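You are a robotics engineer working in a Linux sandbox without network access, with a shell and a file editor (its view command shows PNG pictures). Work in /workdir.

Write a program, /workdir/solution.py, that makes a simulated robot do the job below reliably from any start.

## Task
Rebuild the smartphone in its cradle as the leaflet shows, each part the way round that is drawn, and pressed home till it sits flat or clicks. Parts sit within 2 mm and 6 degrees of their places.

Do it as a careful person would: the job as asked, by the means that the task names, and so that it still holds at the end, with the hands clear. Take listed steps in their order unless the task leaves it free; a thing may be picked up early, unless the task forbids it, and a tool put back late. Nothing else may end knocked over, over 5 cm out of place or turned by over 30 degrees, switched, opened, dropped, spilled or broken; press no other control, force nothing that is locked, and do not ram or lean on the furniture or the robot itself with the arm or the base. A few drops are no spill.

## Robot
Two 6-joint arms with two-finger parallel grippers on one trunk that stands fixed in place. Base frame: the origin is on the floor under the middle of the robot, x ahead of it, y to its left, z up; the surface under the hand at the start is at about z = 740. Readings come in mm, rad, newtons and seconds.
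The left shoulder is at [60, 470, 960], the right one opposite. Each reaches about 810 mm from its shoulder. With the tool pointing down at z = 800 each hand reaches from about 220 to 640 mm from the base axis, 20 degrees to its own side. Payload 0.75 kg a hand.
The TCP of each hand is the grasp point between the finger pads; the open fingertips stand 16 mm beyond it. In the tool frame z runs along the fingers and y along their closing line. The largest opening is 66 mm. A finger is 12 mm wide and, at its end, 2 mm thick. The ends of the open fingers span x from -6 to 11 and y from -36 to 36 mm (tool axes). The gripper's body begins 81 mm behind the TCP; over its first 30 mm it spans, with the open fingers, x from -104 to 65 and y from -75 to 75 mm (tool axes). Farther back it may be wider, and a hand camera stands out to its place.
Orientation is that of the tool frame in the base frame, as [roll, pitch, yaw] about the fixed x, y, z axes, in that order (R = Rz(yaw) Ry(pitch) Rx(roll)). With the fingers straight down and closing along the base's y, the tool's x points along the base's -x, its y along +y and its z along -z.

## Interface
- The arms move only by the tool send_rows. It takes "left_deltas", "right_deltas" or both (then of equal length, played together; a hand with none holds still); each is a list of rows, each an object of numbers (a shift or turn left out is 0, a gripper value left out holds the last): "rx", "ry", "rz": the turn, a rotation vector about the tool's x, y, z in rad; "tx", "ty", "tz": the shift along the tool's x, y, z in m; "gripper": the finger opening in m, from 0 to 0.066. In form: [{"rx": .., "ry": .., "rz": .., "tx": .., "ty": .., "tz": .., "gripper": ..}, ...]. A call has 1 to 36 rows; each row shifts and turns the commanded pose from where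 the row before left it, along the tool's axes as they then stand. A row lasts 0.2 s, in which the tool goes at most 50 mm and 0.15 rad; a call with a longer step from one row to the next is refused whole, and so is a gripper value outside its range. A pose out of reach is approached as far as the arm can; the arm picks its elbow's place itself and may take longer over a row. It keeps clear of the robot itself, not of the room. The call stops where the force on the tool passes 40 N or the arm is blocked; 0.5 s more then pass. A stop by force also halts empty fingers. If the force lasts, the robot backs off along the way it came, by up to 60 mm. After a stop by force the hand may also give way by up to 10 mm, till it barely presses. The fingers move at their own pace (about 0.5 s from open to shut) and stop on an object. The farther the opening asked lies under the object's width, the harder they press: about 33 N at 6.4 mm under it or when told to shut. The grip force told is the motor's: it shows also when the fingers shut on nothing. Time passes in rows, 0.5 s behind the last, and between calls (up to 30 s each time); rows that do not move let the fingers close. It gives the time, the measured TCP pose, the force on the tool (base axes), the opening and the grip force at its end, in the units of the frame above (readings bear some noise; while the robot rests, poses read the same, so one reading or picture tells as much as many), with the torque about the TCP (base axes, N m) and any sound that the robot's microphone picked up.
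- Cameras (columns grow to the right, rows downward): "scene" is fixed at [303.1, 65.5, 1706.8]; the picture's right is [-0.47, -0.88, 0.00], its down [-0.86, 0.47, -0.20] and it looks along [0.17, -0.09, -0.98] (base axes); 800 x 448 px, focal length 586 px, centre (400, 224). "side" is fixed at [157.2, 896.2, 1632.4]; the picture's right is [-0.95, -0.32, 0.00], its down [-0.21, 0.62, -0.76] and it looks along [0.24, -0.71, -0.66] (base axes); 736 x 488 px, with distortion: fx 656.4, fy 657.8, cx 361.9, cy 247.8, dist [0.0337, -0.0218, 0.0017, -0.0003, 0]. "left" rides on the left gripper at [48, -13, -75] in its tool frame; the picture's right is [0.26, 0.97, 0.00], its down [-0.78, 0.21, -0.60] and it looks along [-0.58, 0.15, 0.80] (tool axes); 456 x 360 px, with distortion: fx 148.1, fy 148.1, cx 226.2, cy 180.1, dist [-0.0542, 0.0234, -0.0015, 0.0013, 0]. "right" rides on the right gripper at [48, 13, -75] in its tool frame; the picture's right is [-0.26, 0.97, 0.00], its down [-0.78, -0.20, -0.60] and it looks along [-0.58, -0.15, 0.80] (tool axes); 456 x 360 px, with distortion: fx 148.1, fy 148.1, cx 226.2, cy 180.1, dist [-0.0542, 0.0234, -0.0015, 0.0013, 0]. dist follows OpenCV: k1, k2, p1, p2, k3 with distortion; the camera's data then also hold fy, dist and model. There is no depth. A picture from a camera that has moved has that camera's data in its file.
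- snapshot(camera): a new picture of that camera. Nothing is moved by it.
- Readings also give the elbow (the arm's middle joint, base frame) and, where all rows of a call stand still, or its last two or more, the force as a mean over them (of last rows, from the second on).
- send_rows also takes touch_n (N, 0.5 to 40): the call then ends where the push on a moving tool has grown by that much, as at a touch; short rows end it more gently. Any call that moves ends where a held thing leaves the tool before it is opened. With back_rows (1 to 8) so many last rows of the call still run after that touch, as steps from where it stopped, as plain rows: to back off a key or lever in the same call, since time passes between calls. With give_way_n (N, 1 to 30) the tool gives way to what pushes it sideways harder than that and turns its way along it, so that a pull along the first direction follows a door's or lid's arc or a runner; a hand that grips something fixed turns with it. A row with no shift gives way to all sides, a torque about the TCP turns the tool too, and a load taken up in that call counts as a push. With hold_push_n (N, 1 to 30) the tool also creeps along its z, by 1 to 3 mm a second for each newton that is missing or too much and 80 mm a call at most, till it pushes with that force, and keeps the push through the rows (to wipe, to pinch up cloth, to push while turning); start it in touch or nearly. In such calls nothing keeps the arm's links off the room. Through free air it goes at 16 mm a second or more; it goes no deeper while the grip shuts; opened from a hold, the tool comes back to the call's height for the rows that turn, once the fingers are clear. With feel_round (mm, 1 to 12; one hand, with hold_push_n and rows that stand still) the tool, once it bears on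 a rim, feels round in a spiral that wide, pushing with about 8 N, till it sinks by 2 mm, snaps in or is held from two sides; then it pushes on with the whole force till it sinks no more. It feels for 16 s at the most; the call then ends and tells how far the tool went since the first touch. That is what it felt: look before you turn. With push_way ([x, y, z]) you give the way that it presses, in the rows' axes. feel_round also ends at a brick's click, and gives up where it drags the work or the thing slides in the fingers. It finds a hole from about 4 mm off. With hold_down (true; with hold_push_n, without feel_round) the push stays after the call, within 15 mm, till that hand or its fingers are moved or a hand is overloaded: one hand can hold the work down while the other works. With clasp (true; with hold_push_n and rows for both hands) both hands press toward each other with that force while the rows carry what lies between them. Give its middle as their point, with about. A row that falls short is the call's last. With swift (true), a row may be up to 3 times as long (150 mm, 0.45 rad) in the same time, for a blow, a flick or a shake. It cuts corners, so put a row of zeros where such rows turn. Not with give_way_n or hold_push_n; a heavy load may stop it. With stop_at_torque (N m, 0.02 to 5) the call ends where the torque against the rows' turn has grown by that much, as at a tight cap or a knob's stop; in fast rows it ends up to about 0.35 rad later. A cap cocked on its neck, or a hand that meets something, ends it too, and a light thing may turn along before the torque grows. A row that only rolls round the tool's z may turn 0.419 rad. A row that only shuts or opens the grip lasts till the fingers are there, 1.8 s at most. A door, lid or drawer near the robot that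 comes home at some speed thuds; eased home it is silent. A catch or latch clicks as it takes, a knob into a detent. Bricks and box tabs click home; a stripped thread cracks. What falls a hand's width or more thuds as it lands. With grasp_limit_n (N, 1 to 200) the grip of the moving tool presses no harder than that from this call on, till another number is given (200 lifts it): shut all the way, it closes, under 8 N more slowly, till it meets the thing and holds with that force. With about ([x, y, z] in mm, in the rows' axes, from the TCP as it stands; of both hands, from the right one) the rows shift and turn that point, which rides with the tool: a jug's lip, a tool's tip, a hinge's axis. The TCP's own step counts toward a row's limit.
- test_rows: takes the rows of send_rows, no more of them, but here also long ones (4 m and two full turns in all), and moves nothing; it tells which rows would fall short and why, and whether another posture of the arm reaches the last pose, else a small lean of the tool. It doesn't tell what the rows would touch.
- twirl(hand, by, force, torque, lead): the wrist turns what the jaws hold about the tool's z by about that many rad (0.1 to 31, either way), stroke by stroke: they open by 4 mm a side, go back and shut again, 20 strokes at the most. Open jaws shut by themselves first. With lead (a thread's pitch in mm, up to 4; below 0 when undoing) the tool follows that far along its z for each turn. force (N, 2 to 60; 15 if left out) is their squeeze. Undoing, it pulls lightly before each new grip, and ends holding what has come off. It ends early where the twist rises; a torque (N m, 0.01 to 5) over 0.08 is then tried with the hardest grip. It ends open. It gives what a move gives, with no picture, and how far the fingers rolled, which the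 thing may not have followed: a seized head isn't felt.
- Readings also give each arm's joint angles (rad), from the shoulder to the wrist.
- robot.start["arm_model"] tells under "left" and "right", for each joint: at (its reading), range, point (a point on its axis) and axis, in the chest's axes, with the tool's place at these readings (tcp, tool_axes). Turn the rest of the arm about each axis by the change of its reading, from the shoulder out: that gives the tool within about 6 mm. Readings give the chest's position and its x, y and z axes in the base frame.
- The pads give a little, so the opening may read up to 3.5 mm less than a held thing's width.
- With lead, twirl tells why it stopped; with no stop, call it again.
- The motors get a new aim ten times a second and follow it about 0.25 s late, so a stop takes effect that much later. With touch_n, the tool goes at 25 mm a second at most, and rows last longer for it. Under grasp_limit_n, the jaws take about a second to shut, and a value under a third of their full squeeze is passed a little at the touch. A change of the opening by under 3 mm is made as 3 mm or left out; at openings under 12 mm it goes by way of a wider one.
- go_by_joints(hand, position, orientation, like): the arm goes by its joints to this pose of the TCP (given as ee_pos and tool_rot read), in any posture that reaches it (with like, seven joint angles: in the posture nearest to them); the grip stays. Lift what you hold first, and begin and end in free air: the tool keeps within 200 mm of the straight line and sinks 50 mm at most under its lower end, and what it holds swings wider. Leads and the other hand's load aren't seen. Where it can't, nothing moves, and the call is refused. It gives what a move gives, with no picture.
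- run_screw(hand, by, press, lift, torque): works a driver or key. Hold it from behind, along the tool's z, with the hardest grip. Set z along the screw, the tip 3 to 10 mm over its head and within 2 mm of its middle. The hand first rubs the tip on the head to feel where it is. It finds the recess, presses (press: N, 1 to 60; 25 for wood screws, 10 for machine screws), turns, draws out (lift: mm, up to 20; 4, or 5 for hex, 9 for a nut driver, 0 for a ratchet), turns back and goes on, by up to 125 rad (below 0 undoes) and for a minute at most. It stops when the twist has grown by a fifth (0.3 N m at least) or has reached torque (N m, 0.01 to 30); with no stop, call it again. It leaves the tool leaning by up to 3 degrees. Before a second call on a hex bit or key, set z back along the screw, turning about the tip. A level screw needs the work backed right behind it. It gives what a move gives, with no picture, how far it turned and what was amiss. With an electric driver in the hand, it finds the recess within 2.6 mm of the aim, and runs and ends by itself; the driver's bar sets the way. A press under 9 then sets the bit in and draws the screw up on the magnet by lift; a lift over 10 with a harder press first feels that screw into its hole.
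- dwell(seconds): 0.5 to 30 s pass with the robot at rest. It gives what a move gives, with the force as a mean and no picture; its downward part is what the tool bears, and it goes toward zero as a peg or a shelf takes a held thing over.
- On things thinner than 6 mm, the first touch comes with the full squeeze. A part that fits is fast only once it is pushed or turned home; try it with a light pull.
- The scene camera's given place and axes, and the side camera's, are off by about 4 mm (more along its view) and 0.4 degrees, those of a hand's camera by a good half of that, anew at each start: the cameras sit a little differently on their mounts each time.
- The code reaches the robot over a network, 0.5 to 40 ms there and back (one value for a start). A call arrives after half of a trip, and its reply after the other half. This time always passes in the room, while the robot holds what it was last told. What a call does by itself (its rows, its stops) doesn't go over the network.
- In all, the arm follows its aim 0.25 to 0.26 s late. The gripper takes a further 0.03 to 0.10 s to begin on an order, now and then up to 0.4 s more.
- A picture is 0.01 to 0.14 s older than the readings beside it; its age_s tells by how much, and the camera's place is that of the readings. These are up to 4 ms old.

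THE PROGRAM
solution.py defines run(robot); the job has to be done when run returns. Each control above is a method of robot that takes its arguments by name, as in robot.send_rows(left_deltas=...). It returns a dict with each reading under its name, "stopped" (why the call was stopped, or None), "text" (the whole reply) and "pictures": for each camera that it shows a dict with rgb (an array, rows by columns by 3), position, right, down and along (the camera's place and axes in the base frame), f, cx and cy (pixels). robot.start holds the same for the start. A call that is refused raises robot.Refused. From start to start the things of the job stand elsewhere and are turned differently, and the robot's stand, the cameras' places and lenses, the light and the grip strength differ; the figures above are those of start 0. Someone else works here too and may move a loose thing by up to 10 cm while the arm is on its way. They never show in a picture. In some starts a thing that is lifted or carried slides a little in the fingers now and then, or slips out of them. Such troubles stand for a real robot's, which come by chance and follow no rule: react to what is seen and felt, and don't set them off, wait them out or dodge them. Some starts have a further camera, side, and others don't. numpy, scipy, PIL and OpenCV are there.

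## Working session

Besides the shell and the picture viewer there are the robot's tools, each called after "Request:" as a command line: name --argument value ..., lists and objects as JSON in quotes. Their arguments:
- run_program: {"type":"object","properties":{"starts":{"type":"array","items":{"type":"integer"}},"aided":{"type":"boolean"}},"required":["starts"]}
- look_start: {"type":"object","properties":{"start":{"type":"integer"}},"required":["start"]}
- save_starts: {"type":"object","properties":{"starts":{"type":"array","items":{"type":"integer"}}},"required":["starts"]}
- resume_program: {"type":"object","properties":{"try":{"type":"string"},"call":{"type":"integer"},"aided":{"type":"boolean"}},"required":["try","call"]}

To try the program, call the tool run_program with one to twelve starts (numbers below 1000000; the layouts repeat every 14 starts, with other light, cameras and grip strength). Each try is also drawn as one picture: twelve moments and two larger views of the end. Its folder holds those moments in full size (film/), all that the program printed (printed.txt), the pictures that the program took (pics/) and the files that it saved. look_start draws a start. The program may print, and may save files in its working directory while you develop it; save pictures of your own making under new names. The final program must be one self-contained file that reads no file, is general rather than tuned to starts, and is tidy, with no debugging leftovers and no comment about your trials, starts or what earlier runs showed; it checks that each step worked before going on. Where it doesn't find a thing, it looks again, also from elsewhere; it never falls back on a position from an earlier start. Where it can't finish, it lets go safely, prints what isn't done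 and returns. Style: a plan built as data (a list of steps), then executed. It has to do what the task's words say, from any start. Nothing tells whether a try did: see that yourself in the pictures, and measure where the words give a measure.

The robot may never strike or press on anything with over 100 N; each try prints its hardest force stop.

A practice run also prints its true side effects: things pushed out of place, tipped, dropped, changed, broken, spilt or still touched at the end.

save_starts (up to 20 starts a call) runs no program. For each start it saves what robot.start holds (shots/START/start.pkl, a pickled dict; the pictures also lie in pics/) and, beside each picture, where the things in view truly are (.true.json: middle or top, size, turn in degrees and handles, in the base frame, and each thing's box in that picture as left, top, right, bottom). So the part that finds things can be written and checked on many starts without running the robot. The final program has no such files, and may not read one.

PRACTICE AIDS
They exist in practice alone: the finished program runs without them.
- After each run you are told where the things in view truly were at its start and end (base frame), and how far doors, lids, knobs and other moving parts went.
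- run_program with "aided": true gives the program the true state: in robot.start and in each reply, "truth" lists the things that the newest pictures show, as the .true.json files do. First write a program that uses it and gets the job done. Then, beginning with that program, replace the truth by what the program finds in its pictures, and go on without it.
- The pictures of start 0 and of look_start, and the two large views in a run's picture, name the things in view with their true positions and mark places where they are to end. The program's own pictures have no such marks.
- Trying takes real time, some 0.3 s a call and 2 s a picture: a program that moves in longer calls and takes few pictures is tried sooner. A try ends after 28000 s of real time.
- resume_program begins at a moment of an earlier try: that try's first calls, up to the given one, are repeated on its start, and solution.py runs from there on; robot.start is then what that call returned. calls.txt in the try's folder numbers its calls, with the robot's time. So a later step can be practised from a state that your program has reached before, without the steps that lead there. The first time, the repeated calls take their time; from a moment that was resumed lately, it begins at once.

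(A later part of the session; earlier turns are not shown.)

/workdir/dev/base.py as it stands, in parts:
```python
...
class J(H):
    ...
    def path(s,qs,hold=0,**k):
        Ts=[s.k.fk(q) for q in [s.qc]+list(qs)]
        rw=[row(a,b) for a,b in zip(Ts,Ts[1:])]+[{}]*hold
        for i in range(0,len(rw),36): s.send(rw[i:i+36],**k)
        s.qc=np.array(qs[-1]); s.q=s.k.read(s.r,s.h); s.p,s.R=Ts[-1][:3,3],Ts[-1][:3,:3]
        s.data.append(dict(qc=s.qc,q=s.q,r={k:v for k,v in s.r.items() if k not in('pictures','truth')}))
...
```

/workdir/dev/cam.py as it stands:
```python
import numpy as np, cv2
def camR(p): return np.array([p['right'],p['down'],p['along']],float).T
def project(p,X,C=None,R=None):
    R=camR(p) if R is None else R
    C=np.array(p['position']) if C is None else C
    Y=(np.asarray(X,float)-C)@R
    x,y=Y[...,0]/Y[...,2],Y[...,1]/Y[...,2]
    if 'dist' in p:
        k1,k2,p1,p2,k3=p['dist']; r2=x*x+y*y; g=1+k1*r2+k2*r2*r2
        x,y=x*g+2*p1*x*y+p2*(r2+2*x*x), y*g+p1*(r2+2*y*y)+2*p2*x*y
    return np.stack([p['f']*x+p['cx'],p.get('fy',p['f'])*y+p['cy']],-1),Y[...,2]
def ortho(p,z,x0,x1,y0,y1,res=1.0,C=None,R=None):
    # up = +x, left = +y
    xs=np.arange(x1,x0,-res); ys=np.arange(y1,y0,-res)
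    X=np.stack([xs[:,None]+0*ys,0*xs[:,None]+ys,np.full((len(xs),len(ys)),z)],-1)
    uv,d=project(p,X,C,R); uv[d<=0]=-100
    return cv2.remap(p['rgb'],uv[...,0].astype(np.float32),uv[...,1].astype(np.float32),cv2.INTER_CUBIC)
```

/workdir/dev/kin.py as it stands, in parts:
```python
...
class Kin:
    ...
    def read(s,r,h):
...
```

View /workdir/tmp/a.png

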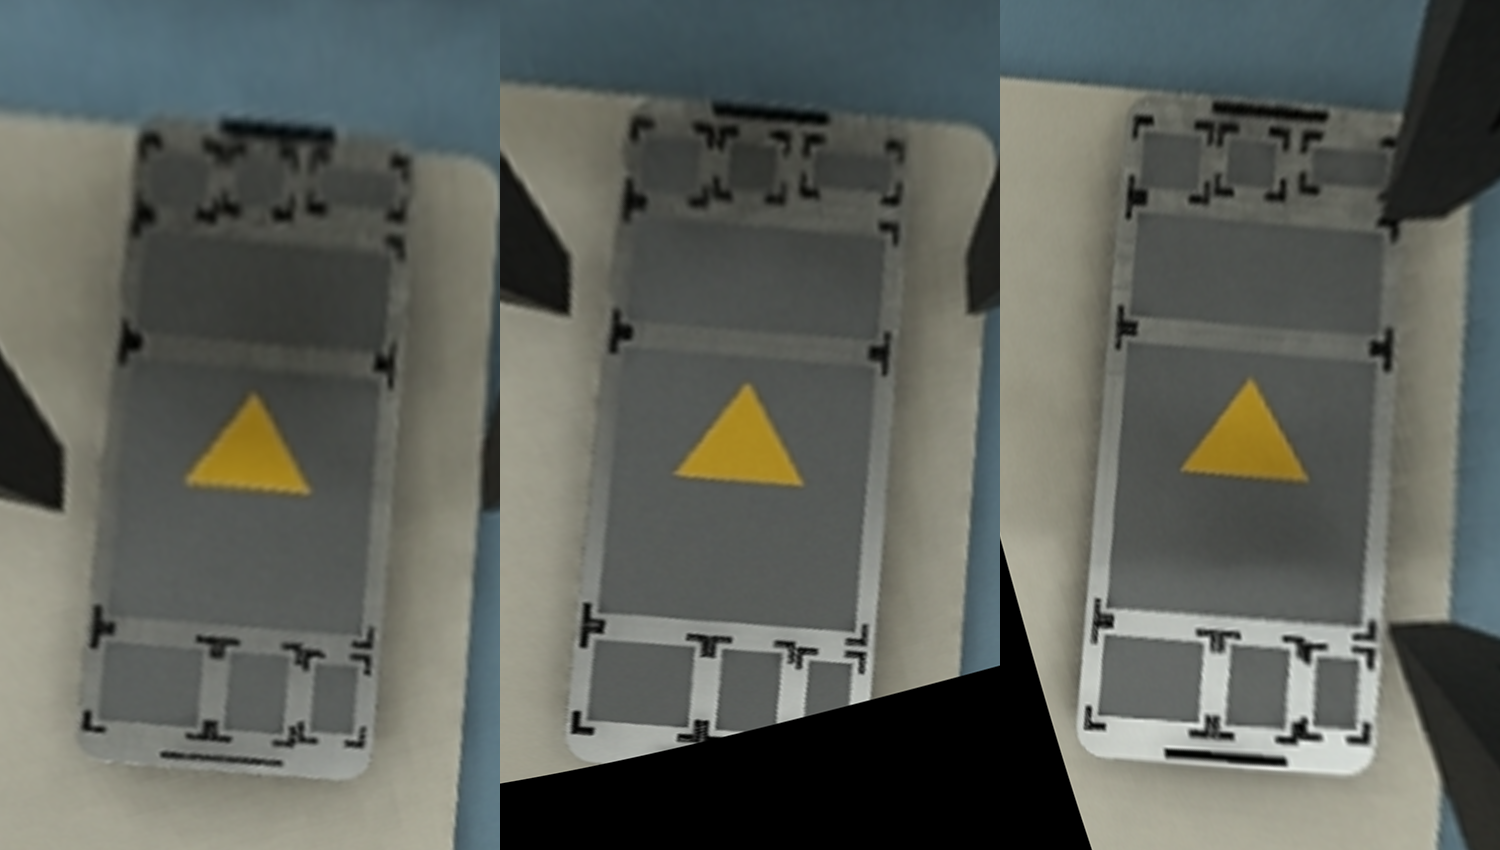

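```bash
cd /workdir; cat > dev/vis.py <<'E'
import numpy as np, cv2
from scipy.spatial.transform import Rotation
cv2.setNumThreads(1)

def turn(v):
    return cv2.Rodrigues(np.asarray(v, float))[0]

def rotvec(R):
    return Rotation.from_matrix(R).as_rotvec()

def frame(R=None, p=(0, 0, 0)):
    T = np.eye(4)
    if R is not None:
        T[:3, :3] = R
    T[:3, 3] = p
    return T

def flat(x=0., y=0., z=0., yaw=0.):
    return frame(turn([0, 0, yaw]), (x, y, z))

def twist(d):
    return frame(turn(d[3:]), d[:3])

def untwist(T):
    return np.r_[T[:3, 3], rotvec(T[:3, :3])]

def inv(T):
    return frame(T[:3, :3].T, -T[:3, :3].T @ T[:3, 3])

def carry(T, X):
    return np.asarray(X, float) @ T[:3, :3].T + T[:3, 3]

def heading(T):
    return np.arctan2(T[1, 0], T[0, 0])

def rect(lx, ly, x=0., y=0., r=0.):
    corners = [(1, 1), (-1, 1), (-1, -1), (1, -1)]
    arc = np.linspace(0, np.pi / 2, 4 if r > 1.6 else 2) if r else [0.]
    return np.array([(x + a * (lx / 2 - r) + r * np.cos(t + i * np.pi / 2), y + b * (ly / 2 - r) + r * np.sin(t + i * np.pi / 2))
                     for i, (a, b) in enumerate(corners) for t in arc])

def disc(d, x=0., y=0.):
    t = np.arange(14) * np.pi / 7
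    return np.c_[x + .508 * d * np.cos(t), y + .508 * d * np.sin(t)]

def lift(ring, z):
    return np.c_[ring, np.full(len(ring), float(z))]

def decal(ring, z, paint):
    return [(lift(ring, z), paint)]

def solid(low, high, paint, side=None):
    faces = [(high, paint)]
    for i in range(len(low)):
        j = (i + 1) % len(low)
        out = np.cross(low[j] - low[i], high[i] - low[i])
        way = int(np.round(np.arctan2(out[1], out[0]) / (np.pi / 2) + .01)) % 4
        faces.append((np.array([low[i], low[j], high[j], high[i]]), f"{side or paint}|{way}"))
    return faces

def prism(ring, z0, z1, paint, side=None):
    return solid(lift(ring, z0), lift(ring, z1), paint, side)

class Shape:
    def __init__(self, faces):
        self.paints = [p for _, p in faces]
        self.v = np.vstack([r for r, _ in faces])
        self.first = np.cumsum([0] + [len(r) for r, _ in faces])
        self.next = np.arange(len(self.v)) + 1
        self.next[self.first[1:] - 1] = self.first[:-1]
        n = np.add.reduceat(np.cross(self.v, self.v[self.next]), self.first[:-1])
        self.n = n / np.maximum(np.linalg.norm(n, axis=1), 1e-9)[:, None]

def raster(bodies, x0, y0, pitch, w, h):
    """bodies: (shape, pose in camera). Returns paint index, body index, inverse depth, paints."""
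    xs = (x0 + pitch * np.arange(w)).astype(np.float32)
    ys = (y0 + pitch * np.arange(h)).astype(np.float32)
    near = np.zeros((h, w), np.float32)
    face = np.zeros((h, w), np.int16)
    drawn = [(None, -1)]
    for b, (s, T) in enumerate(bodies):
        v, n, first = carry(T, s.v), s.n @ T[:3, :3].T, s.first[:-1]
        d = np.sum(n * v[first], 1)
        uv = (v[:, :2] / np.maximum(v[:, 2:], 1e-3) - (x0, y0)) / pitch
        lo = np.clip(np.ceil(np.minimum.reduceat(uv, first)), 0, (w, h)).astype(int)
        hi = np.clip(np.floor(np.maximum.reduceat(uv, first)) + 1, 0, (w, h)).astype(int)
        behind = np.minimum.reduceat(v[:, 2], first) < 1
        lo[behind], hi[behind] = 0, (w, h)
        edge = np.cross(v[s.next], v)
        edge[np.abs(edge[:, 0]) < 1e-9, 0] = 1e-9
        slope, offset, left = -edge[:, 1:2] / edge[:, :1], -edge[:, 2:] / edge[:, :1], edge[:, :1] > 0
        seen = (d < -1e-3) & (hi > lo).all(1) & (np.maximum.reduceat(v[:, 2], first) > 1)
        plane = (n / np.minimum(d, -1e-3)[:, None]).astype(np.float32)
        for f in np.flatnonzero(seen):
            e = slice(s.first[f], s.first[f + 1])
            box = slice(lo[f, 1], hi[f, 1]), slice(lo[f, 0], hi[f, 0])
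            x, y = xs[box[1]], ys[box[0]]
            cut = slope[e] * y + offset[e]
            a = np.where(left[e], cut, -1e9).max(0).astype(np.float32)[:, None]
            c = np.where(left[e], 1e9, cut).min(0).astype(np.float32)[:, None]
            depth = (plane[f, 1] * y + plane[f, 2])[:, None] + plane[f, 0] * x
            front = (x >= a) & (x <= c) & (depth > near[box])
            np.copyto(near[box], depth, where=front)
            np.copyto(face[box], len(drawn), where=front)
            drawn.append((s.paints[f], b))
    return face, near, drawn

class Picture:
    def __init__(self, p):
        self.rgb = p['rgb'].astype(np.float32)
        self.f = np.array([p['f'], p.get('fy', p['f'])])
        self.c = np.array([p['cx'], p['cy']])
        self.dist = p.get('dist', (0, 0, 0, 0, 0))
        U, _, V = np.linalg.svd(np.array([p['right'], p['down'], p['along']], float).T)
        self.pose = frame(U @ V, p['position'])
        self.blurred = {}
        self.blur = 0.7

    def pixels(self, X):
        x, y = X[..., 0] / X[..., 2], X[..., 1] / X[..., 2]
        k1, k2, p1, p2, _ = self.dist
        r2 = np.minimum(x * x + y * y, 6)
        g = 1 + r2 * (k1 + k2 * r2)
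        return (self.f[0] * (x * g + 2 * p1 * x * y + p2 * (r2 + 2 * x * x)) + self.c[0],
                self.f[1] * (y * g + p1 * (r2 + 2 * y * y) + 2 * p2 * x * y) + self.c[1])

    def sample(self, X, step):
        if step not in self.blurred:
            self.blurred[step] = cv2.GaussianBlur(self.rgb, (0, 0), .8 * np.sqrt(step * step - 1)) if step > 1 else self.rgb
        u, v = (a.astype(np.float32) for a in self.pixels(X))
        h, w = self.rgb.shape[:2]
        inside = (u > 1) & (u < w - 2) & (v > 1) & (v < h - 2)
        return cv2.remap(self.blurred[step], u, v, cv2.INTER_CUBIC, borderMode=cv2.BORDER_REPLICATE), inside

PAINTS = {}
def paint_colour(name):
    base, _, way = name.partition('|')
    return np.array(PAINTS[base], np.float32) * (.72 if way else 1)

def smooth(a, s):
    return cv2.GaussianBlur(a, (0, 0), s)

class Template:
    """The model as the camera should see it, in a window round the moving bodies."""
    def __init__(self, pic, moving, still, step, window=None, margin=5, S=3):
        self.pic, self.step = pic, step
        self.pitch = pitch = step / pic.f[0]
        pts = np.vstack([carry(T, s.v) for s, T in moving]) if window is None else window
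        uv = pts[:, :2] / np.maximum(pts[:, 2:], 5)
        size = np.array(pic.rgb.shape[1::-1])
        lo = np.maximum(uv.min(0) - margin * pitch, -pic.c / pic.f)
        hi = np.minimum(uv.max(0) + margin * pitch, (size - pic.c) / pic.f)
        w, h = np.ceil((hi - lo) / pitch).astype(int)
        self.empty = min(w, h) < 6
        if self.empty:
            return
        self.lo = lo
        face, near, drawn = raster(moving + still, lo[0] - pitch * (S - 1) / (2 * S), lo[1] - pitch * (S - 1) / (2 * S), pitch / S, w * S, h * S)
        used = np.bincount(face.ravel(), minlength=len(drawn)) > 0
        self.names = [None] + sorted({p for (p, _), u in zip(drawn, used) if u and p and not p.startswith('?')})
        index = {p: i for i, p in enumerate(self.names)}
        label = np.array([index.get(p, 0) for p, _ in drawn], np.int32)[face]
        K = len(self.names)
        cell = (np.arange(h * S)[:, None] // S * w + np.arange(w * S) // S) * K
        cover = np.bincount((cell + label).ravel(), minlength=w * h * K).astype(np.float32).reshape(h, w, K) / (S * S)
        self.cover = smooth(cover, pic.blur if step == 1 else .8).reshape(h, w, K)
        self.known = cv2.dilate(self.cover[..., 0], np.ones((3, 3))) < .05
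        self.prior = np.array([[0, 0, 0]] + [paint_colour(p) for p in self.names[1:]], np.float32)
        mid = slice(S // 2, None, S)
        self.body = np.array([b for _, b in drawn])[face[mid, mid]]
        mine = (self.body >= 0) & (self.body < len(moving))
        near = near[mid, mid]
        ball = cv2.getStructuringElement(cv2.MORPH_ELLIPSE, (5, 5))
        own = cv2.dilate(np.where(mine, near, 0), ball)
        other = cv2.dilate(np.where(mine, 0, near), ball)
        self.mine, self.near = mine, near
        self.active = (own > 0) & (own > other * .999 - 1e-9)
        depth = 1 / np.maximum(np.where(mine, near, np.where(own > 0, own, near)), 1e-4)
        x, y = np.meshgrid(lo[0] + pitch * np.arange(w), lo[1] + pitch * np.arange(h))
        self.X = (np.dstack([x, y, np.ones_like(x)]) * depth[..., None]).astype(np.float32)
        self.active = (own > 0)
        self.colours = None

    def explain(self, D, free=1.0, spread=5):
        """Compares picture and model, with the moving bodies shifted by D."""
        X = self.X @ D[:3, :3].T.astype(np.float32) + D[:3, 3].astype(np.float32)
        image, inside = self.pic.sample(X, self.step)
        w = (self.known & inside).astype(np.float32)
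        if self.colours is None:
            model = self.cover @ self.prior
            cast = (np.einsum('yx,yxc->c', w, image) + 1) / (np.einsum('yx,yxc->c', w, model) + 1)
            self.colours = self.start = self.prior * (cast.mean() * (cast / cast.mean()) ** .5)
            self.trust = np.ones_like(w)
        model = self.cover @ self.colours
        t = w * (self.trust + .02)
        bright = model.sum(2)
        gain = (smooth(t * image.sum(2), spread) + 1e-2) / (smooth(t * bright, spread) + 1e-2)
        image = image / np.clip(gain, .3, 3)[..., None]
        if free:
            use = (w > 0) & self.active
            M = self.cover[use]
            Mw = M * t[use][:, None]
            ridge = 1.5 / free
            self.colours = np.linalg.solve(Mw.T @ M + ridge * np.eye(len(self.names)), Mw.T @ image[use] + ridge * self.start).astype(np.float32)
            model = self.cover @ self.colours
        self.image, self.model, self.w = image, model, w
        return image - model

    def normal_equations(self, D, anchor, free, scale):
        r = self.explain(D, free)
        gx = cv2.Sobel(self.model, -1, 1, 0, ksize=1) / 2
        gy = cv2.Sobel(self.model, -1, 0, 1, ksize=1) / 2
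        g2 = (gx * gx + gy * gy).sum(2)
        r2 = smooth((r * r).sum(2), .8)
        self.trust = 1 / (1 + r2 / (3 * scale ** 2 + .5 * smooth(g2, .8)))
        use = self.active & (self.w > 0) & (g2 > 12)
        use[[0, 1, -2, -1]] = False
        use[:, [0, 1, -2, -1]] = False
        X, t, gx, gy, r = self.X[use].astype(float), self.trust[use], gx[use], gy[use], r[use]
        k = 1 / (self.pitch * X[:, 2:])
        zero = np.zeros(len(X))
        P = X - anchor[:3, 3]
        flows = []
        for d in (np.c_[zero + 1, zero, -X[:, 0] / X[:, 2]] * k, np.c_[zero, zero + 1, -X[:, 1] / X[:, 2]] * k):
            flows.append(np.c_[d @ anchor[:3, :3], np.cross(P, d) @ anchor[:3, :3]])
        U, V = flows
        t = t / (1 + g2[use] / 2500)
        xx, xy, yy = (t * (a * b).sum(1) for a, b in ((gx, gx), (gx, gy), (gy, gy)))
        A = U.T @ (xx[:, None] * U + xy[:, None] * V) + V.T @ (xy[:, None] * U + yy[:, None] * V)
        b = -(U.T @ (t * (gx * r).sum(1)) + V.T @ (t * (gy * r).sum(1)))
        self.count = len(X)
        noise = 6 * max(np.sum(t * (r * r).sum(1)) / (t.sum() + 1e-6), 30)
        return A / noise, b / noise

    def likeness(self):
        """Correlation of the fine structure of picture and model."""
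        w = (self.w * self.active)[..., None]
        a, b = ((m - smooth(m * self.w[..., None], 2.5) / (smooth(self.w, 2.5)[..., None] + 1e-3)) * w for m in (self.image, self.cover @ self.start))
        return float((a * b).sum() / np.sqrt((a * a).sum() * (b * b).sum() + 1e-6))

def align(pic, moving, still, anchor, sigma, steps=(3, 1.7, 1, 1), window=None, start=None):
    """Shifts the moving bodies, as one, till they match the picture. All poses are in the camera's frame.
    anchor: frame in which the shift is counted; sigma: its expected size. Returns the shift, its information and the last template."""
    prior = np.diag(1 / np.square(sigma)) if np.ndim(sigma) == 1 else np.linalg.inv(sigma)
    shift = np.eye(4) if start is None else start
    A = np.zeros((6, 6))
    for step in steps:
        now = anchor @ shift
        D0 = now @ inv(anchor)
        tpl = Template(pic, [(s, D0 @ T) for s, T in moving], still, step, None if window is None else carry(D0, window))
        if tpl.empty:
            break
        local = np.eye(4)
        for i in range(8):
            A, b = tpl.normal_equations(now @ local @ inv(now), now, free=1 if step == 1 else .03 * (i > 2), scale=8 if step == 1 else 16)
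            d = np.linalg.solve(A + prior, b - prior @ untwist(shift @ local))
            local = local @ twist(d)
            if i > 1 and d @ A @ d < .05:
                break
        shift = shift @ local
    return shift, A, tpl
E
cat > dev/model.py <<'E'
from vis import *
PAINTS.update(table=(100,135,155), mat=(185,182,165), plate=(58,60,62), nest=(180,178,160), yellow=(195,155,40), screw=(190,190,185),
  black=(22,22,22), metal=(125,127,125), pad=(102,104,102), glass=(30,30,32), finger=(24,24,22))
G=dict(fz=5., bh=2., bt=1.0, bl=4., clr=.3, padm=1.0, fr=6., fl=136., fw=60., ribx=65., ribl=24., ribt=1.5, ribh=2.,
  tx0=-8., tx1=12., tw=13.,
  main_x=55.5,main_y=19.5,wide_x=55.5,wide_y=2.5,ear_x=55.5,ear_y=-17.5,board_x=33.,board_y=0.,bat_x=-10.5,bat_y=0.,
  loud_x=-51.,loud_y=15.5,sock_x=-51.,sock_y=-6.,vib_x=-51.,vib_y=-21.5)
SIZE=dict(main=(14,14,7),wide=(12,12,6),ear=(10,18,5),board=(24,53,4),bat=(56,53,5),loud=(18,22,5),sock=(18,14,5),vib=(16,11,5),shield=(18,24,3),reader=(14,17,3),bcov=(24,55,1.5),scov=(18,55,1.5))
def brackets(x,y,lx,ly,z0,z1,t,l,paint):
    F=[]
    for a in(-1,1):
        for b in(-1,1):
            F+=prism(rect(l,t,x+a*(lx/2+t-l/2),y+b*(ly+t)/2),z0,z1,paint)
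            F+=prism(rect(t,l,x+a*(lx+t)/2,y+b*(ly/2+t-l/2)),z0,z1,paint)
    return F
def tri(x0,x1,w): return np.array([(x1,0),(x0,w),(x0,-w)],float)
def frame_shape(G):
    z=G['fz']
    F=prism(rect(G['fl'],G['fw'],r=G['fr']),0,z,'metal')
    for k in 'main wide ear board bat loud sock vib'.split():
        lx,ly,_=SIZE[k]; x,y=G[k+'_x'],G[k+'_y']
        F+=decal(rect(lx-2*G['padm'],ly-2*G['padm'],x,y),z+.02,'pad')
        F+=brackets(x,y,lx+2*G['clr'],ly+2*G['clr'],z,z+G['bh'],G['bt'],G['bl'],'black')
    for a in(-1,1): F+=prism(rect(G['ribt'],G['ribl'],a*G['ribx']),z,z+G['ribh'],'black')
    F+=decal(tri(G['tx0'],G['tx1'],G['tw']),z+.04,'yellow')
    return Shape(F)
TABLE=Shape(decal(rect(450,1100,530,0),740,'table'))
def mat_shape(lx,ly): return Shape(prism(rect(lx,ly,r=10),-6,0,'mat'))
E
cat > dev/dbg.py <<'E'
from vis import *
def panels(tpl,scale=3,rot=True):
    ims=[tpl.image,tpl.model,128+2*(tpl.image-tpl.model)*tpl.w[...,None]]
    ims=[np.clip(a,0,255).astype(np.uint8)[...,::-1] for a in ims]
    if rot: ims=[a[::-1,::-1] for a in ims]
    return np.hstack([cv2.resize(a,None,fx=scale,fy=scale,interpolation=cv2.INTER_CUBIC) for a in ims])
def stack(ims,axis=0):
    n=max(a.shape[1-axis] for a in ims)
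    return np.concatenate([cv2.copyMakeBorder(a,0,(n-a.shape[0])*axis+2,0,(n-a.shape[1])*(1-axis)+2,cv2.BORDER_CONSTANT) for a in ims],axis)
def sheet(ims,width=1800):
    rows=[[]];x=0
    for a in ims:
        if x+a.shape[1]>width and rows[-1]: rows.append([]);x=0
        rows[-1].append(a);x+=a.shape[1]+2
    return stack([stack(r,1) for r in rows])
def label(im,t):
    im=np.ascontiguousarray(im); cv2.putText(im,str(t),(3,12),0,0.45,(0,0,0),3); cv2.putText(im,str(t),(3,12),0,0.45,(0,255,255),1); return im
E
cat > tmp/f1.py <<'E'
import sys,pickle,time; sys.path.insert(0,'dev')
from model import *; from dbg import *
np.set_printoptions(precision=2,suppress=True,linewidth=200)
L=pickle.load(open('runs/004_start14/log.pkl','rb'))
S=frame_shape(G); Tf=flat(553,212,753,np.radians(-2)); M=mat_shape(260,190); Tm=flat(503,259,746,np.radians(-2))
ims=[]
for i in [1,2,5]:
    pic=Picture(L[i]['pic']); C=inv(pic.pose); t=time.time()
    sh,A,tpl=align(pic,[(S,C@Tf)],[(M,C@Tm),(TABLE,C)],C@Tf,[10,10,10,.1,.1,.1],steps=(6,4,3,1.7,1,1))
    print(i,untwist(sh)*[1,1,1,57.3,57.3,57.3],np.sqrt(np.diag(np.linalg.inv(A)))*[1,1,1,57.3,57.3,57.3],tpl.likeness(),time.time()-t)
    ims.append(panels(tpl,2))
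cv2.imwrite('tmp/a.png',stack(ims))
E
python3 tmp/f1.py
```

```text
1 [-0.47  3.67 -3.65  0.38  2.29 -2.69] [0.05 0.07 0.14 0.35 0.15 0.07] 0.7383772730827332 0.25419116020202637
2 [-0.2   4.91 -1.29  1.1   2.05 -2.69] [0.03 0.05 0.11 0.34 0.16 0.05] 0.603697657585144 0.25208187103271484
5 [ 0.56  3.34 -2.29 -1.35  1.42 -2.26] [0.04 0.03 0.07 0.23 0.12 0.03] 0.5879231691360474 0.3301670551300049
```

View /workdir/tmp/a.png

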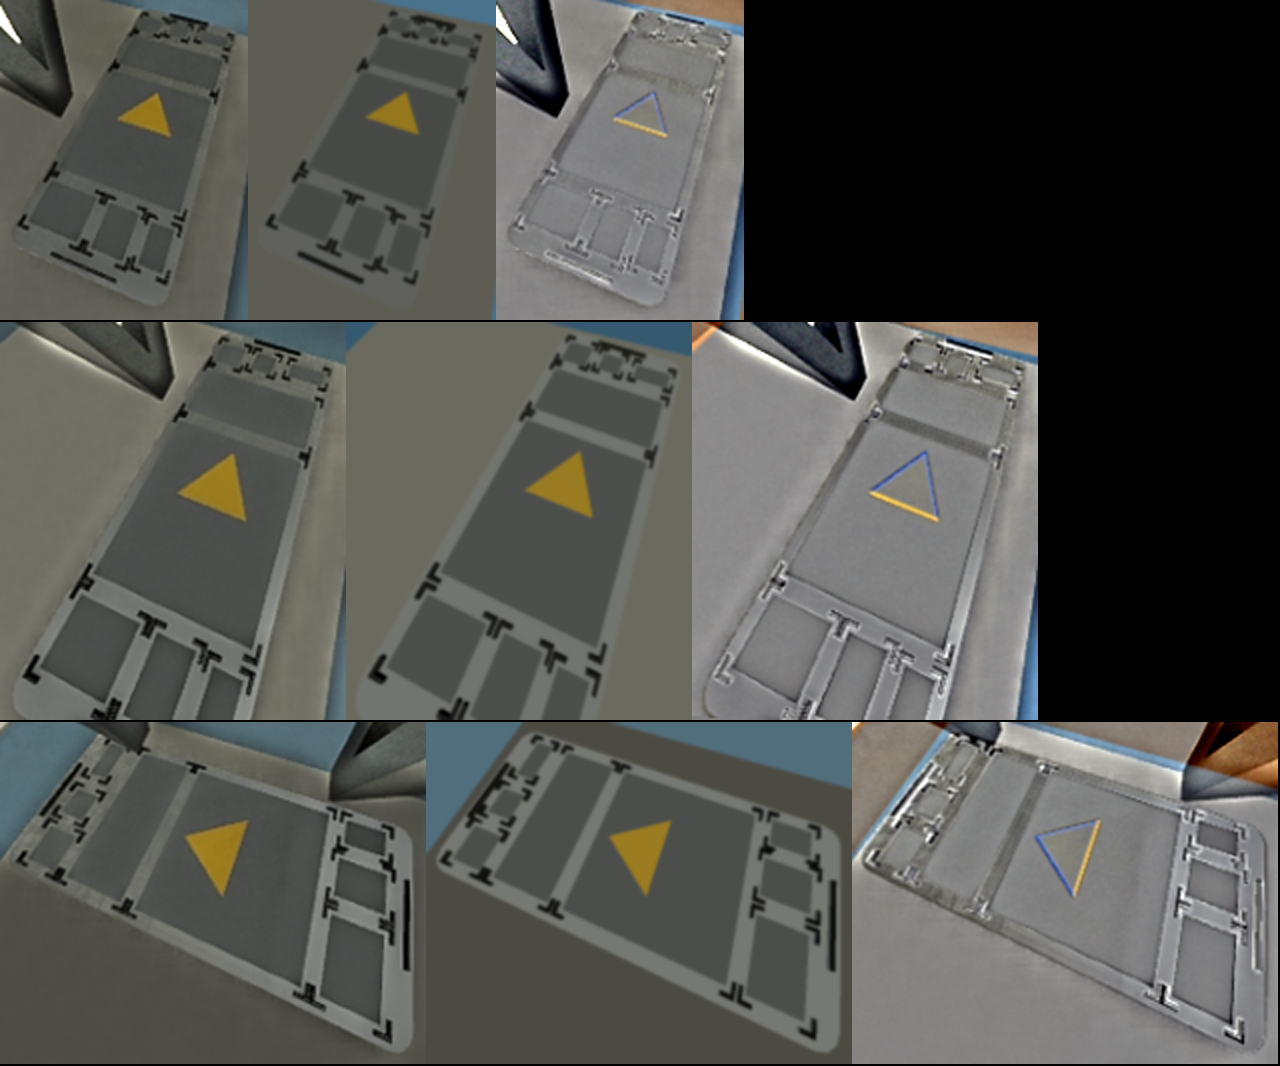

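```bash
cd /workdir; python3 - <<'E'
import re
s=open('dev/vis.py').read()
s=s.replace("""        image = image / np.clip(gain, .3, 3)[..., None]
""","""        gain /= np.sum(t * gain) / (t.sum() + 1e-6) + 1e-6
        self.gain = np.clip(gain, .3, 3)
        image = image / self.gain[..., None]
""")
s=s.replace("""        t = t / (1 + g2[use] / 2500)
""","""        t = t / (1 + g2[use] / 2500)
        self.last = use, t, U, V, gx, gy, r
""")
open('dev/vis.py','w').write(s)
E
cat > dev/geo.py <<'E'
from model import *; from dbg import *
np.set_printoptions(precision=2,suppress=True,linewidth=200)
def geofit(views,build,G,keys,iters=3,h=.2,sig=1.5,S=5,pose_sig=(10,10,10,.1,.1,.1),verbose=True,fixpose=False):
    """views: dict(pic, T (body pose in cam), still(list fn T->bodies))"""
    G0=dict(G); n=len(keys)
    for it in range(iters):
        base=build(G); alt=[(build({**G,k:G[k]+h}),build({**G,k:G[k]-h})) for k in keys]
        A=np.eye(n)/sig**2; b=-np.array([G[k]-G0[k] for k in keys])/sig**2; back=[]
        for v in views:
            pic,T=v['pic'],v['T']; still=v['still'](T); win=carry(T,base.v)
            tp=Template(pic,[(base,T)],still,1,win,S=S)
            if tp.empty: continue
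            for j in range(4): tp.normal_equations(np.eye(4),T,1,8)
            use,t,U,V,gx,gy,r=tp.last; col=dict(zip(tp.names,tp.colours))
            def img(s):
                q=Template(pic,[(s,T)],still,1,win,S=S)
                return (q.cover@np.array([col.get(nm,p) for nm,p in zip(q.names,q.prior)]))[use]
            Jg=np.stack([(img(a)-img(c))/(2*h) for a,c in alt],-1)
            Jp=-(gx[...,None]*U[:,None]+gy[...,None]*V[:,None])
            J=np.concatenate([Jg,Jp],-1).reshape(-1,n+6); W=np.repeat(t,3); rr=r.ravel()
            noise=6*max(np.sum(W*rr*rr)/t.sum(),30); v['rms']=np.sqrt(np.mean(rr*rr))
            H=J.T@(W[:,None]*J)/noise; g=J.T@(W*rr)/noise
            ps=np.array(v.get('sig',pose_sig),float)
            P=np.diag(1/ps**2); g[n:]-=P@untwist(inv(v.get('T0',T))@T)
            Hi=np.linalg.inv(H[n:,n:]+P)
            A+=H[:n,:n]-H[:n,n:]@Hi@H[n:,:n]; b+=g[:n]-H[:n,n:]@Hi@g[n:]
            back.append((v,Hi,H[n:,:n],g[n:])); v['tpl']=tp
        d=np.linalg.solve(A,b)*1.2
        for k,x in zip(keys,d): G[k]=round(G[k]+x,3)
        for v,Hi,Hc,g in back: v['T']=v['T']@twist(Hi@(g*1.2-Hc@d))
        if verbose: print(it,'rms',np.array([v['rms'] for v in views]),'maxd',abs(d).max())
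    sd=np.sqrt(np.diag(np.linalg.inv(A)))
    print(', '.join(f"{k}={G[k]:.2f}±{s:.2f}" for k,s in zip(keys,sd)))
    return G
E
cat > tmp/f2.py <<'E'
import sys,pickle,time; sys.path.insert(0,'dev')
from geo import *
L=pickle.load(open('runs/004_start14/log.pkl','rb'))
G.update(tx0=-10,tx1=11,bh=1.5,ribh=1.5)
S=frame_shape(G); Tf=flat(553,212,753,np.radians(-2)); M=mat_shape(260,190); Tm=inv(Tf)@flat(503,259,746,np.radians(-2))
views=[]
for i in [1,2,3,4,5,6,7,8]:
    pic=Picture(L[i]['pic']); pic.blur=.55; C=inv(pic.pose)
    still=lambda T:[(M,T@Tm),(TABLE,T@inv(Tf))]
    T=C@Tf@twist(np.r_[0,4,-2,0,.03,-.04])
    sh,A,tpl=align(pic,[(S,T)],still(T),T,[6,6,6,.05,.05,.05],steps=(6,4,3,1.7,1,1))
    print(i,untwist(inv(C@Tf)@T@sh)*[1,1,1,57.3,57.3,57.3],tpl.likeness())
    views.append(dict(pic=pic,T=T@sh,still=still))
keys=[k for k in G if k not in('fz','fl','fw','board_y','bat_y')]
t=time.time()
geofit(views,frame_shape,G,keys,iters=3,S=3)
print(time.time()-t)
cv2.imwrite('tmp/a.png',sheet([panels(v['tpl'],2) for v in views[2:6]]))
pickle.dump((G,[v['T'] for v in views]),open('tmp/f2.pkl','wb'))
E
python3 tmp/f2.py
```

```text
1 [-0.46  3.61 -2.96  0.46  2.38 -2.69] 0.7667750120162964
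2 [-0.04  4.84 -0.7   0.88  2.1  -2.65] 0.6460281610488892
3 [ 1.77  3.34 -6.23  0.66  1.9  -2.6 ] 0.7761887311935425
4 [ 3.97  9.45 -2.48  1.62  2.77 -0.85] 0.6008113026618958
5 [ 1.92  2.46 -5.87 -1.84 -1.53 -1.5 ] 0.2618967294692993
6 [ 2.94 -1.6  -2.98 -1.9   1.62 -3.49] 0.6904679536819458
7 [ 2.38  0.7  -1.88 -2.39  0.86 -3.18] 0.5320553779602051
8 [ 2.41 -4.63 -3.92 -1.16  1.58 -3.42] 0.7393831014633179
0 rms [12.16 18.08 13.45 17.29 28.88 21.69 24.8  14.38] maxd 0.808356794278793
1 rms [ 9.13 14.21 11.32 12.28 28.51 16.02 18.11  9.66] maxd 0.4831067829408975
2 rms [ 8.38 12.98 10.93  8.79 28.71 13.65 14.16  8.34] maxd 0.5398015016807854
bh=1.42±0.02, bt=1.06±0.01, bl=4.07±0.01, clr=0.28±0.01, padm=0.99±0.01, fr=6.34±0.42, ribx=64.97±0.02, ribl=23.58±0.07, ribt=0.91±0.03, ribh=2.60±0.04, tx0=-9.58±0.03, tx1=10.47±0.05, tw=12.97±0.03, main_x=54.02±0.03, main_y=19.52±0.02, wide_x=54.99±0.03, wide_y=2.95±0.02, ear_x=55.92±0.03, ear_y=-17.54±0.03, board_x=31.98±0.02, bat_x=-11.17±0.02, loud_x=-51.24±0.02, loud_y=15.60±0.02, sock_x=-51.25±0.02, sock_y=-5.60±0.02, vib_x=-51.27±0.02, vib_y=-21.22±0.02
25.04940915107727
```

View /workdir/tmp/a.png

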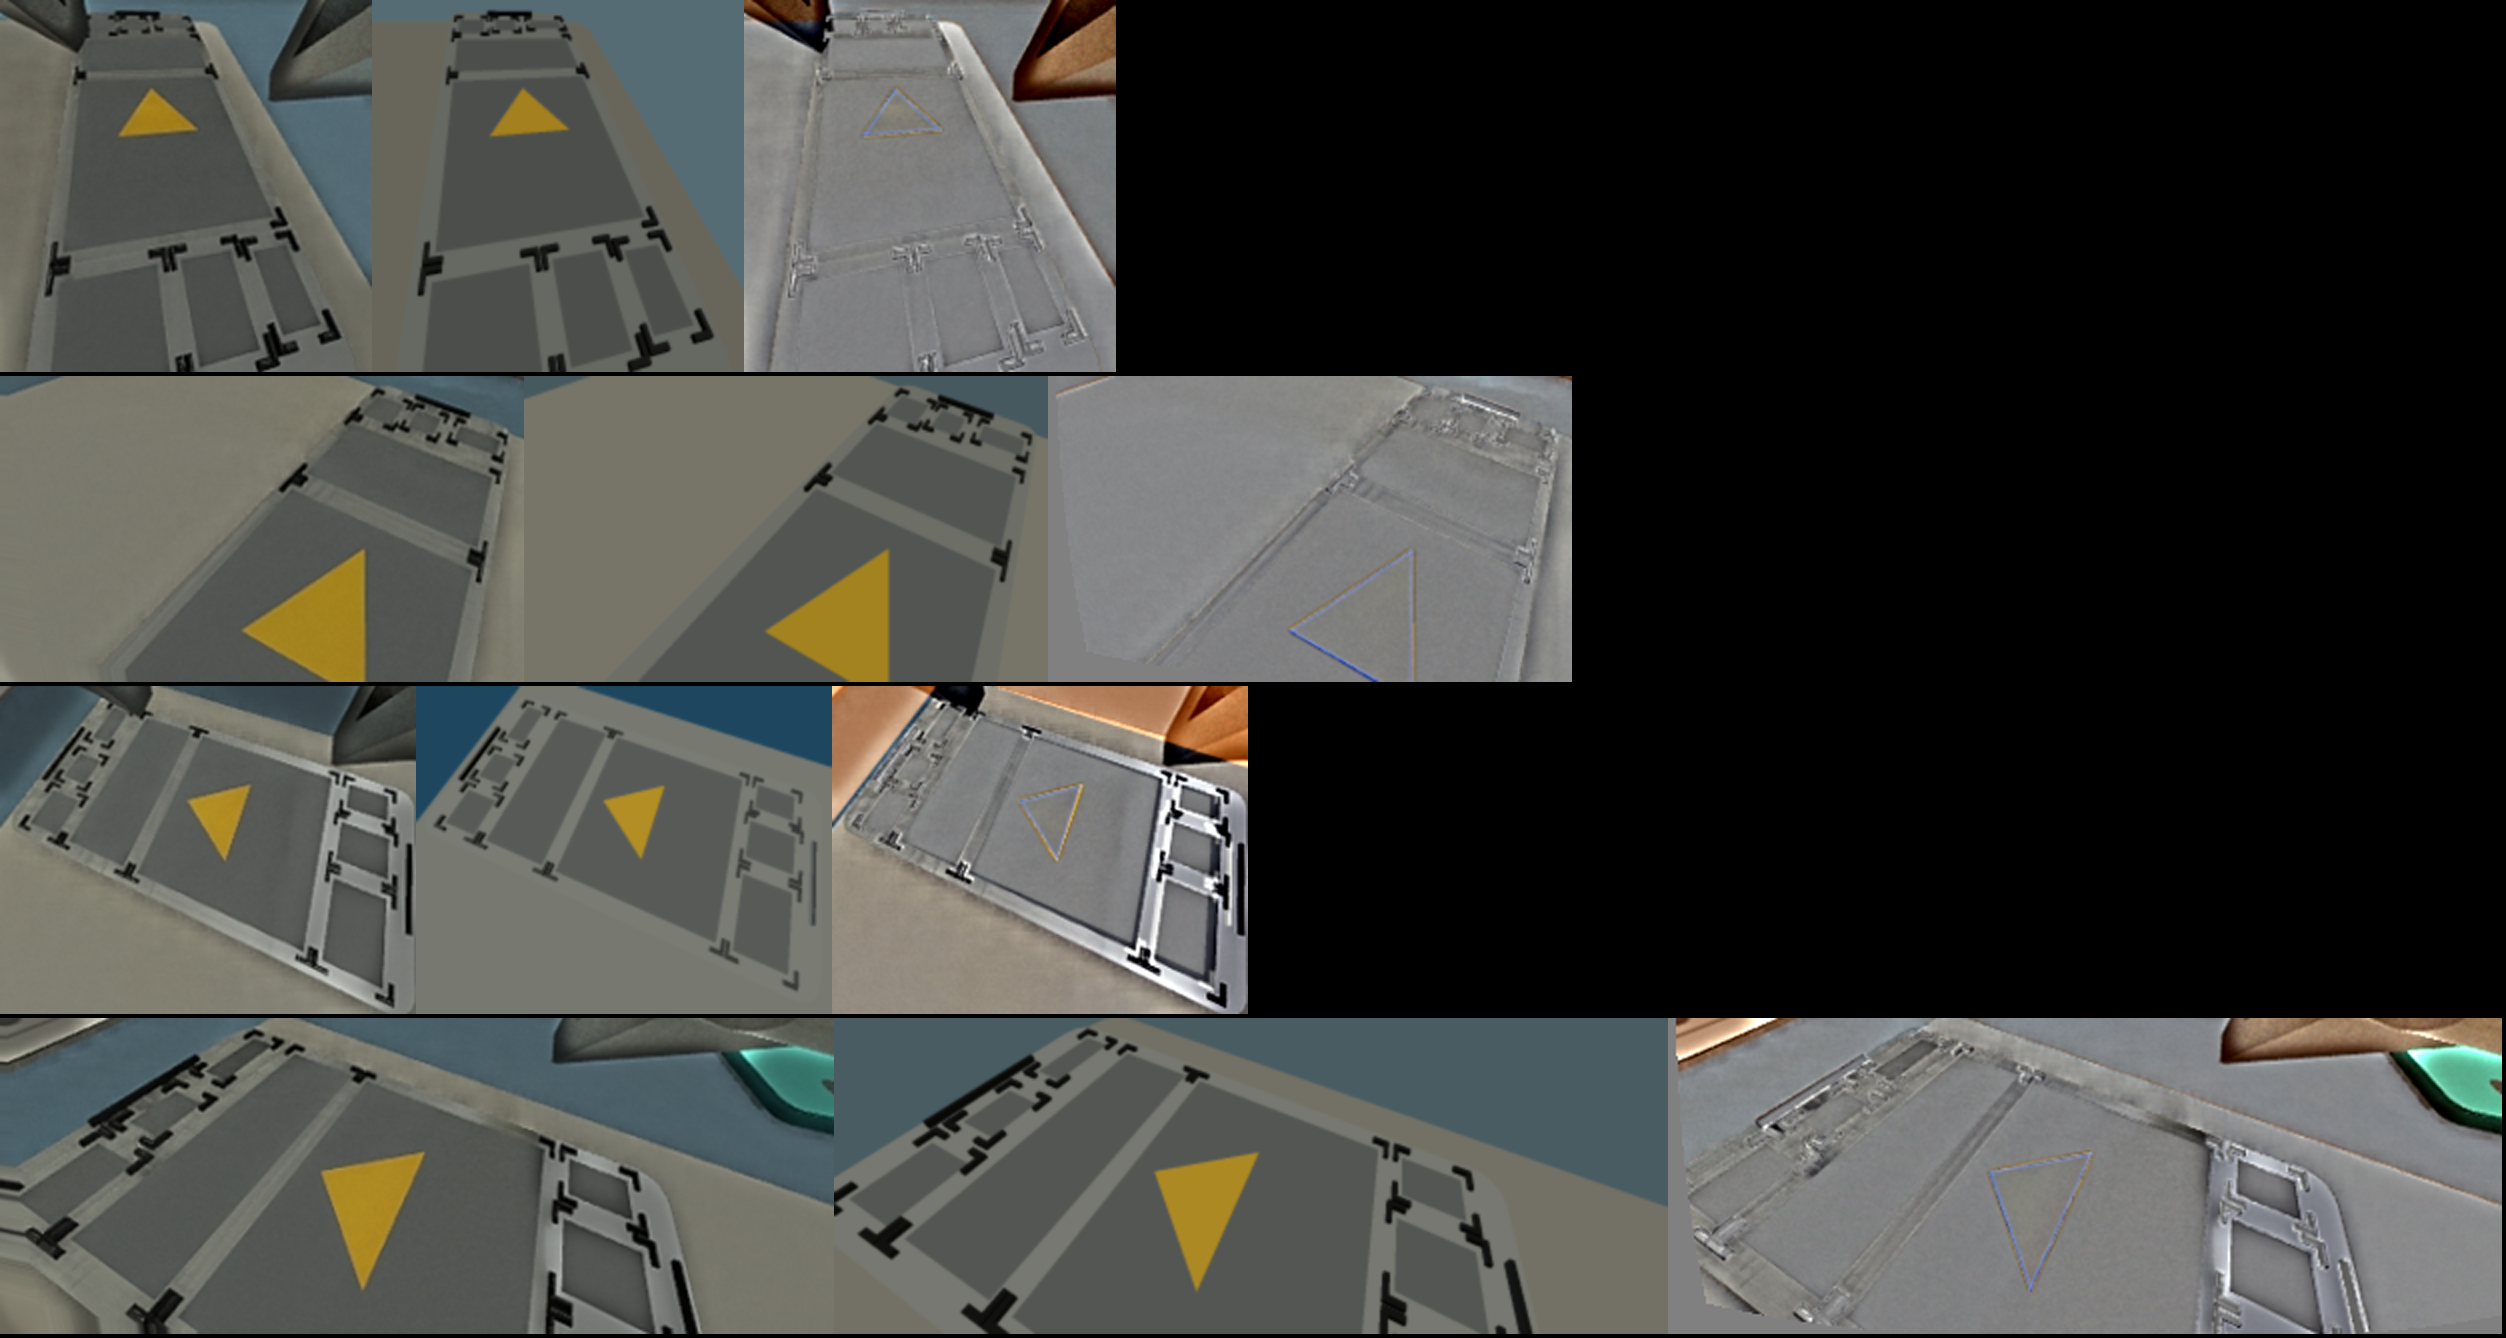

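```bash
cd /workdir; cat > tmp/o1.py <<'E'
import sys,pickle; sys.path.insert(0,'dev')
from cam import *; from dbg import *
L=pickle.load(open('runs/004_start14/log.pkl','rb'))
ims=[]
for i,x,y in [(35,551,-103),(35,555,-164),(36,559,-226),(35,496,-106),(34,500,-168),(36,504,-230),(34,443,-137),(34,447,-207),(37,551,-103),(38,555,-164),(38,559,-226),(39,496,-106),(39,500,-168),(40,504,-230),(41,443,-137),(41,447,-207)]:
    ims.append(label(ortho(L[i]['pic'],757,x-22,x+22,y-22,y+22,0.1)[...,::-1],i))
cv2.imwrite('tmp/a.png',sheet(ims))
ims=[]
for i,x,y in [(32,385,-131),(33,391,-220),(9,416,217),(10,416,217),(11,420,307),(42,385,-131)]:
    ims.append(label(ortho(L[i]['pic'],756,x-36,x+36,y-36,y+36,0.125)[...,::-1],i))
cv2.imwrite('tmp/b.png',sheet(ims))
E
python3 tmp/o1.py
```

```text
(no output)
```

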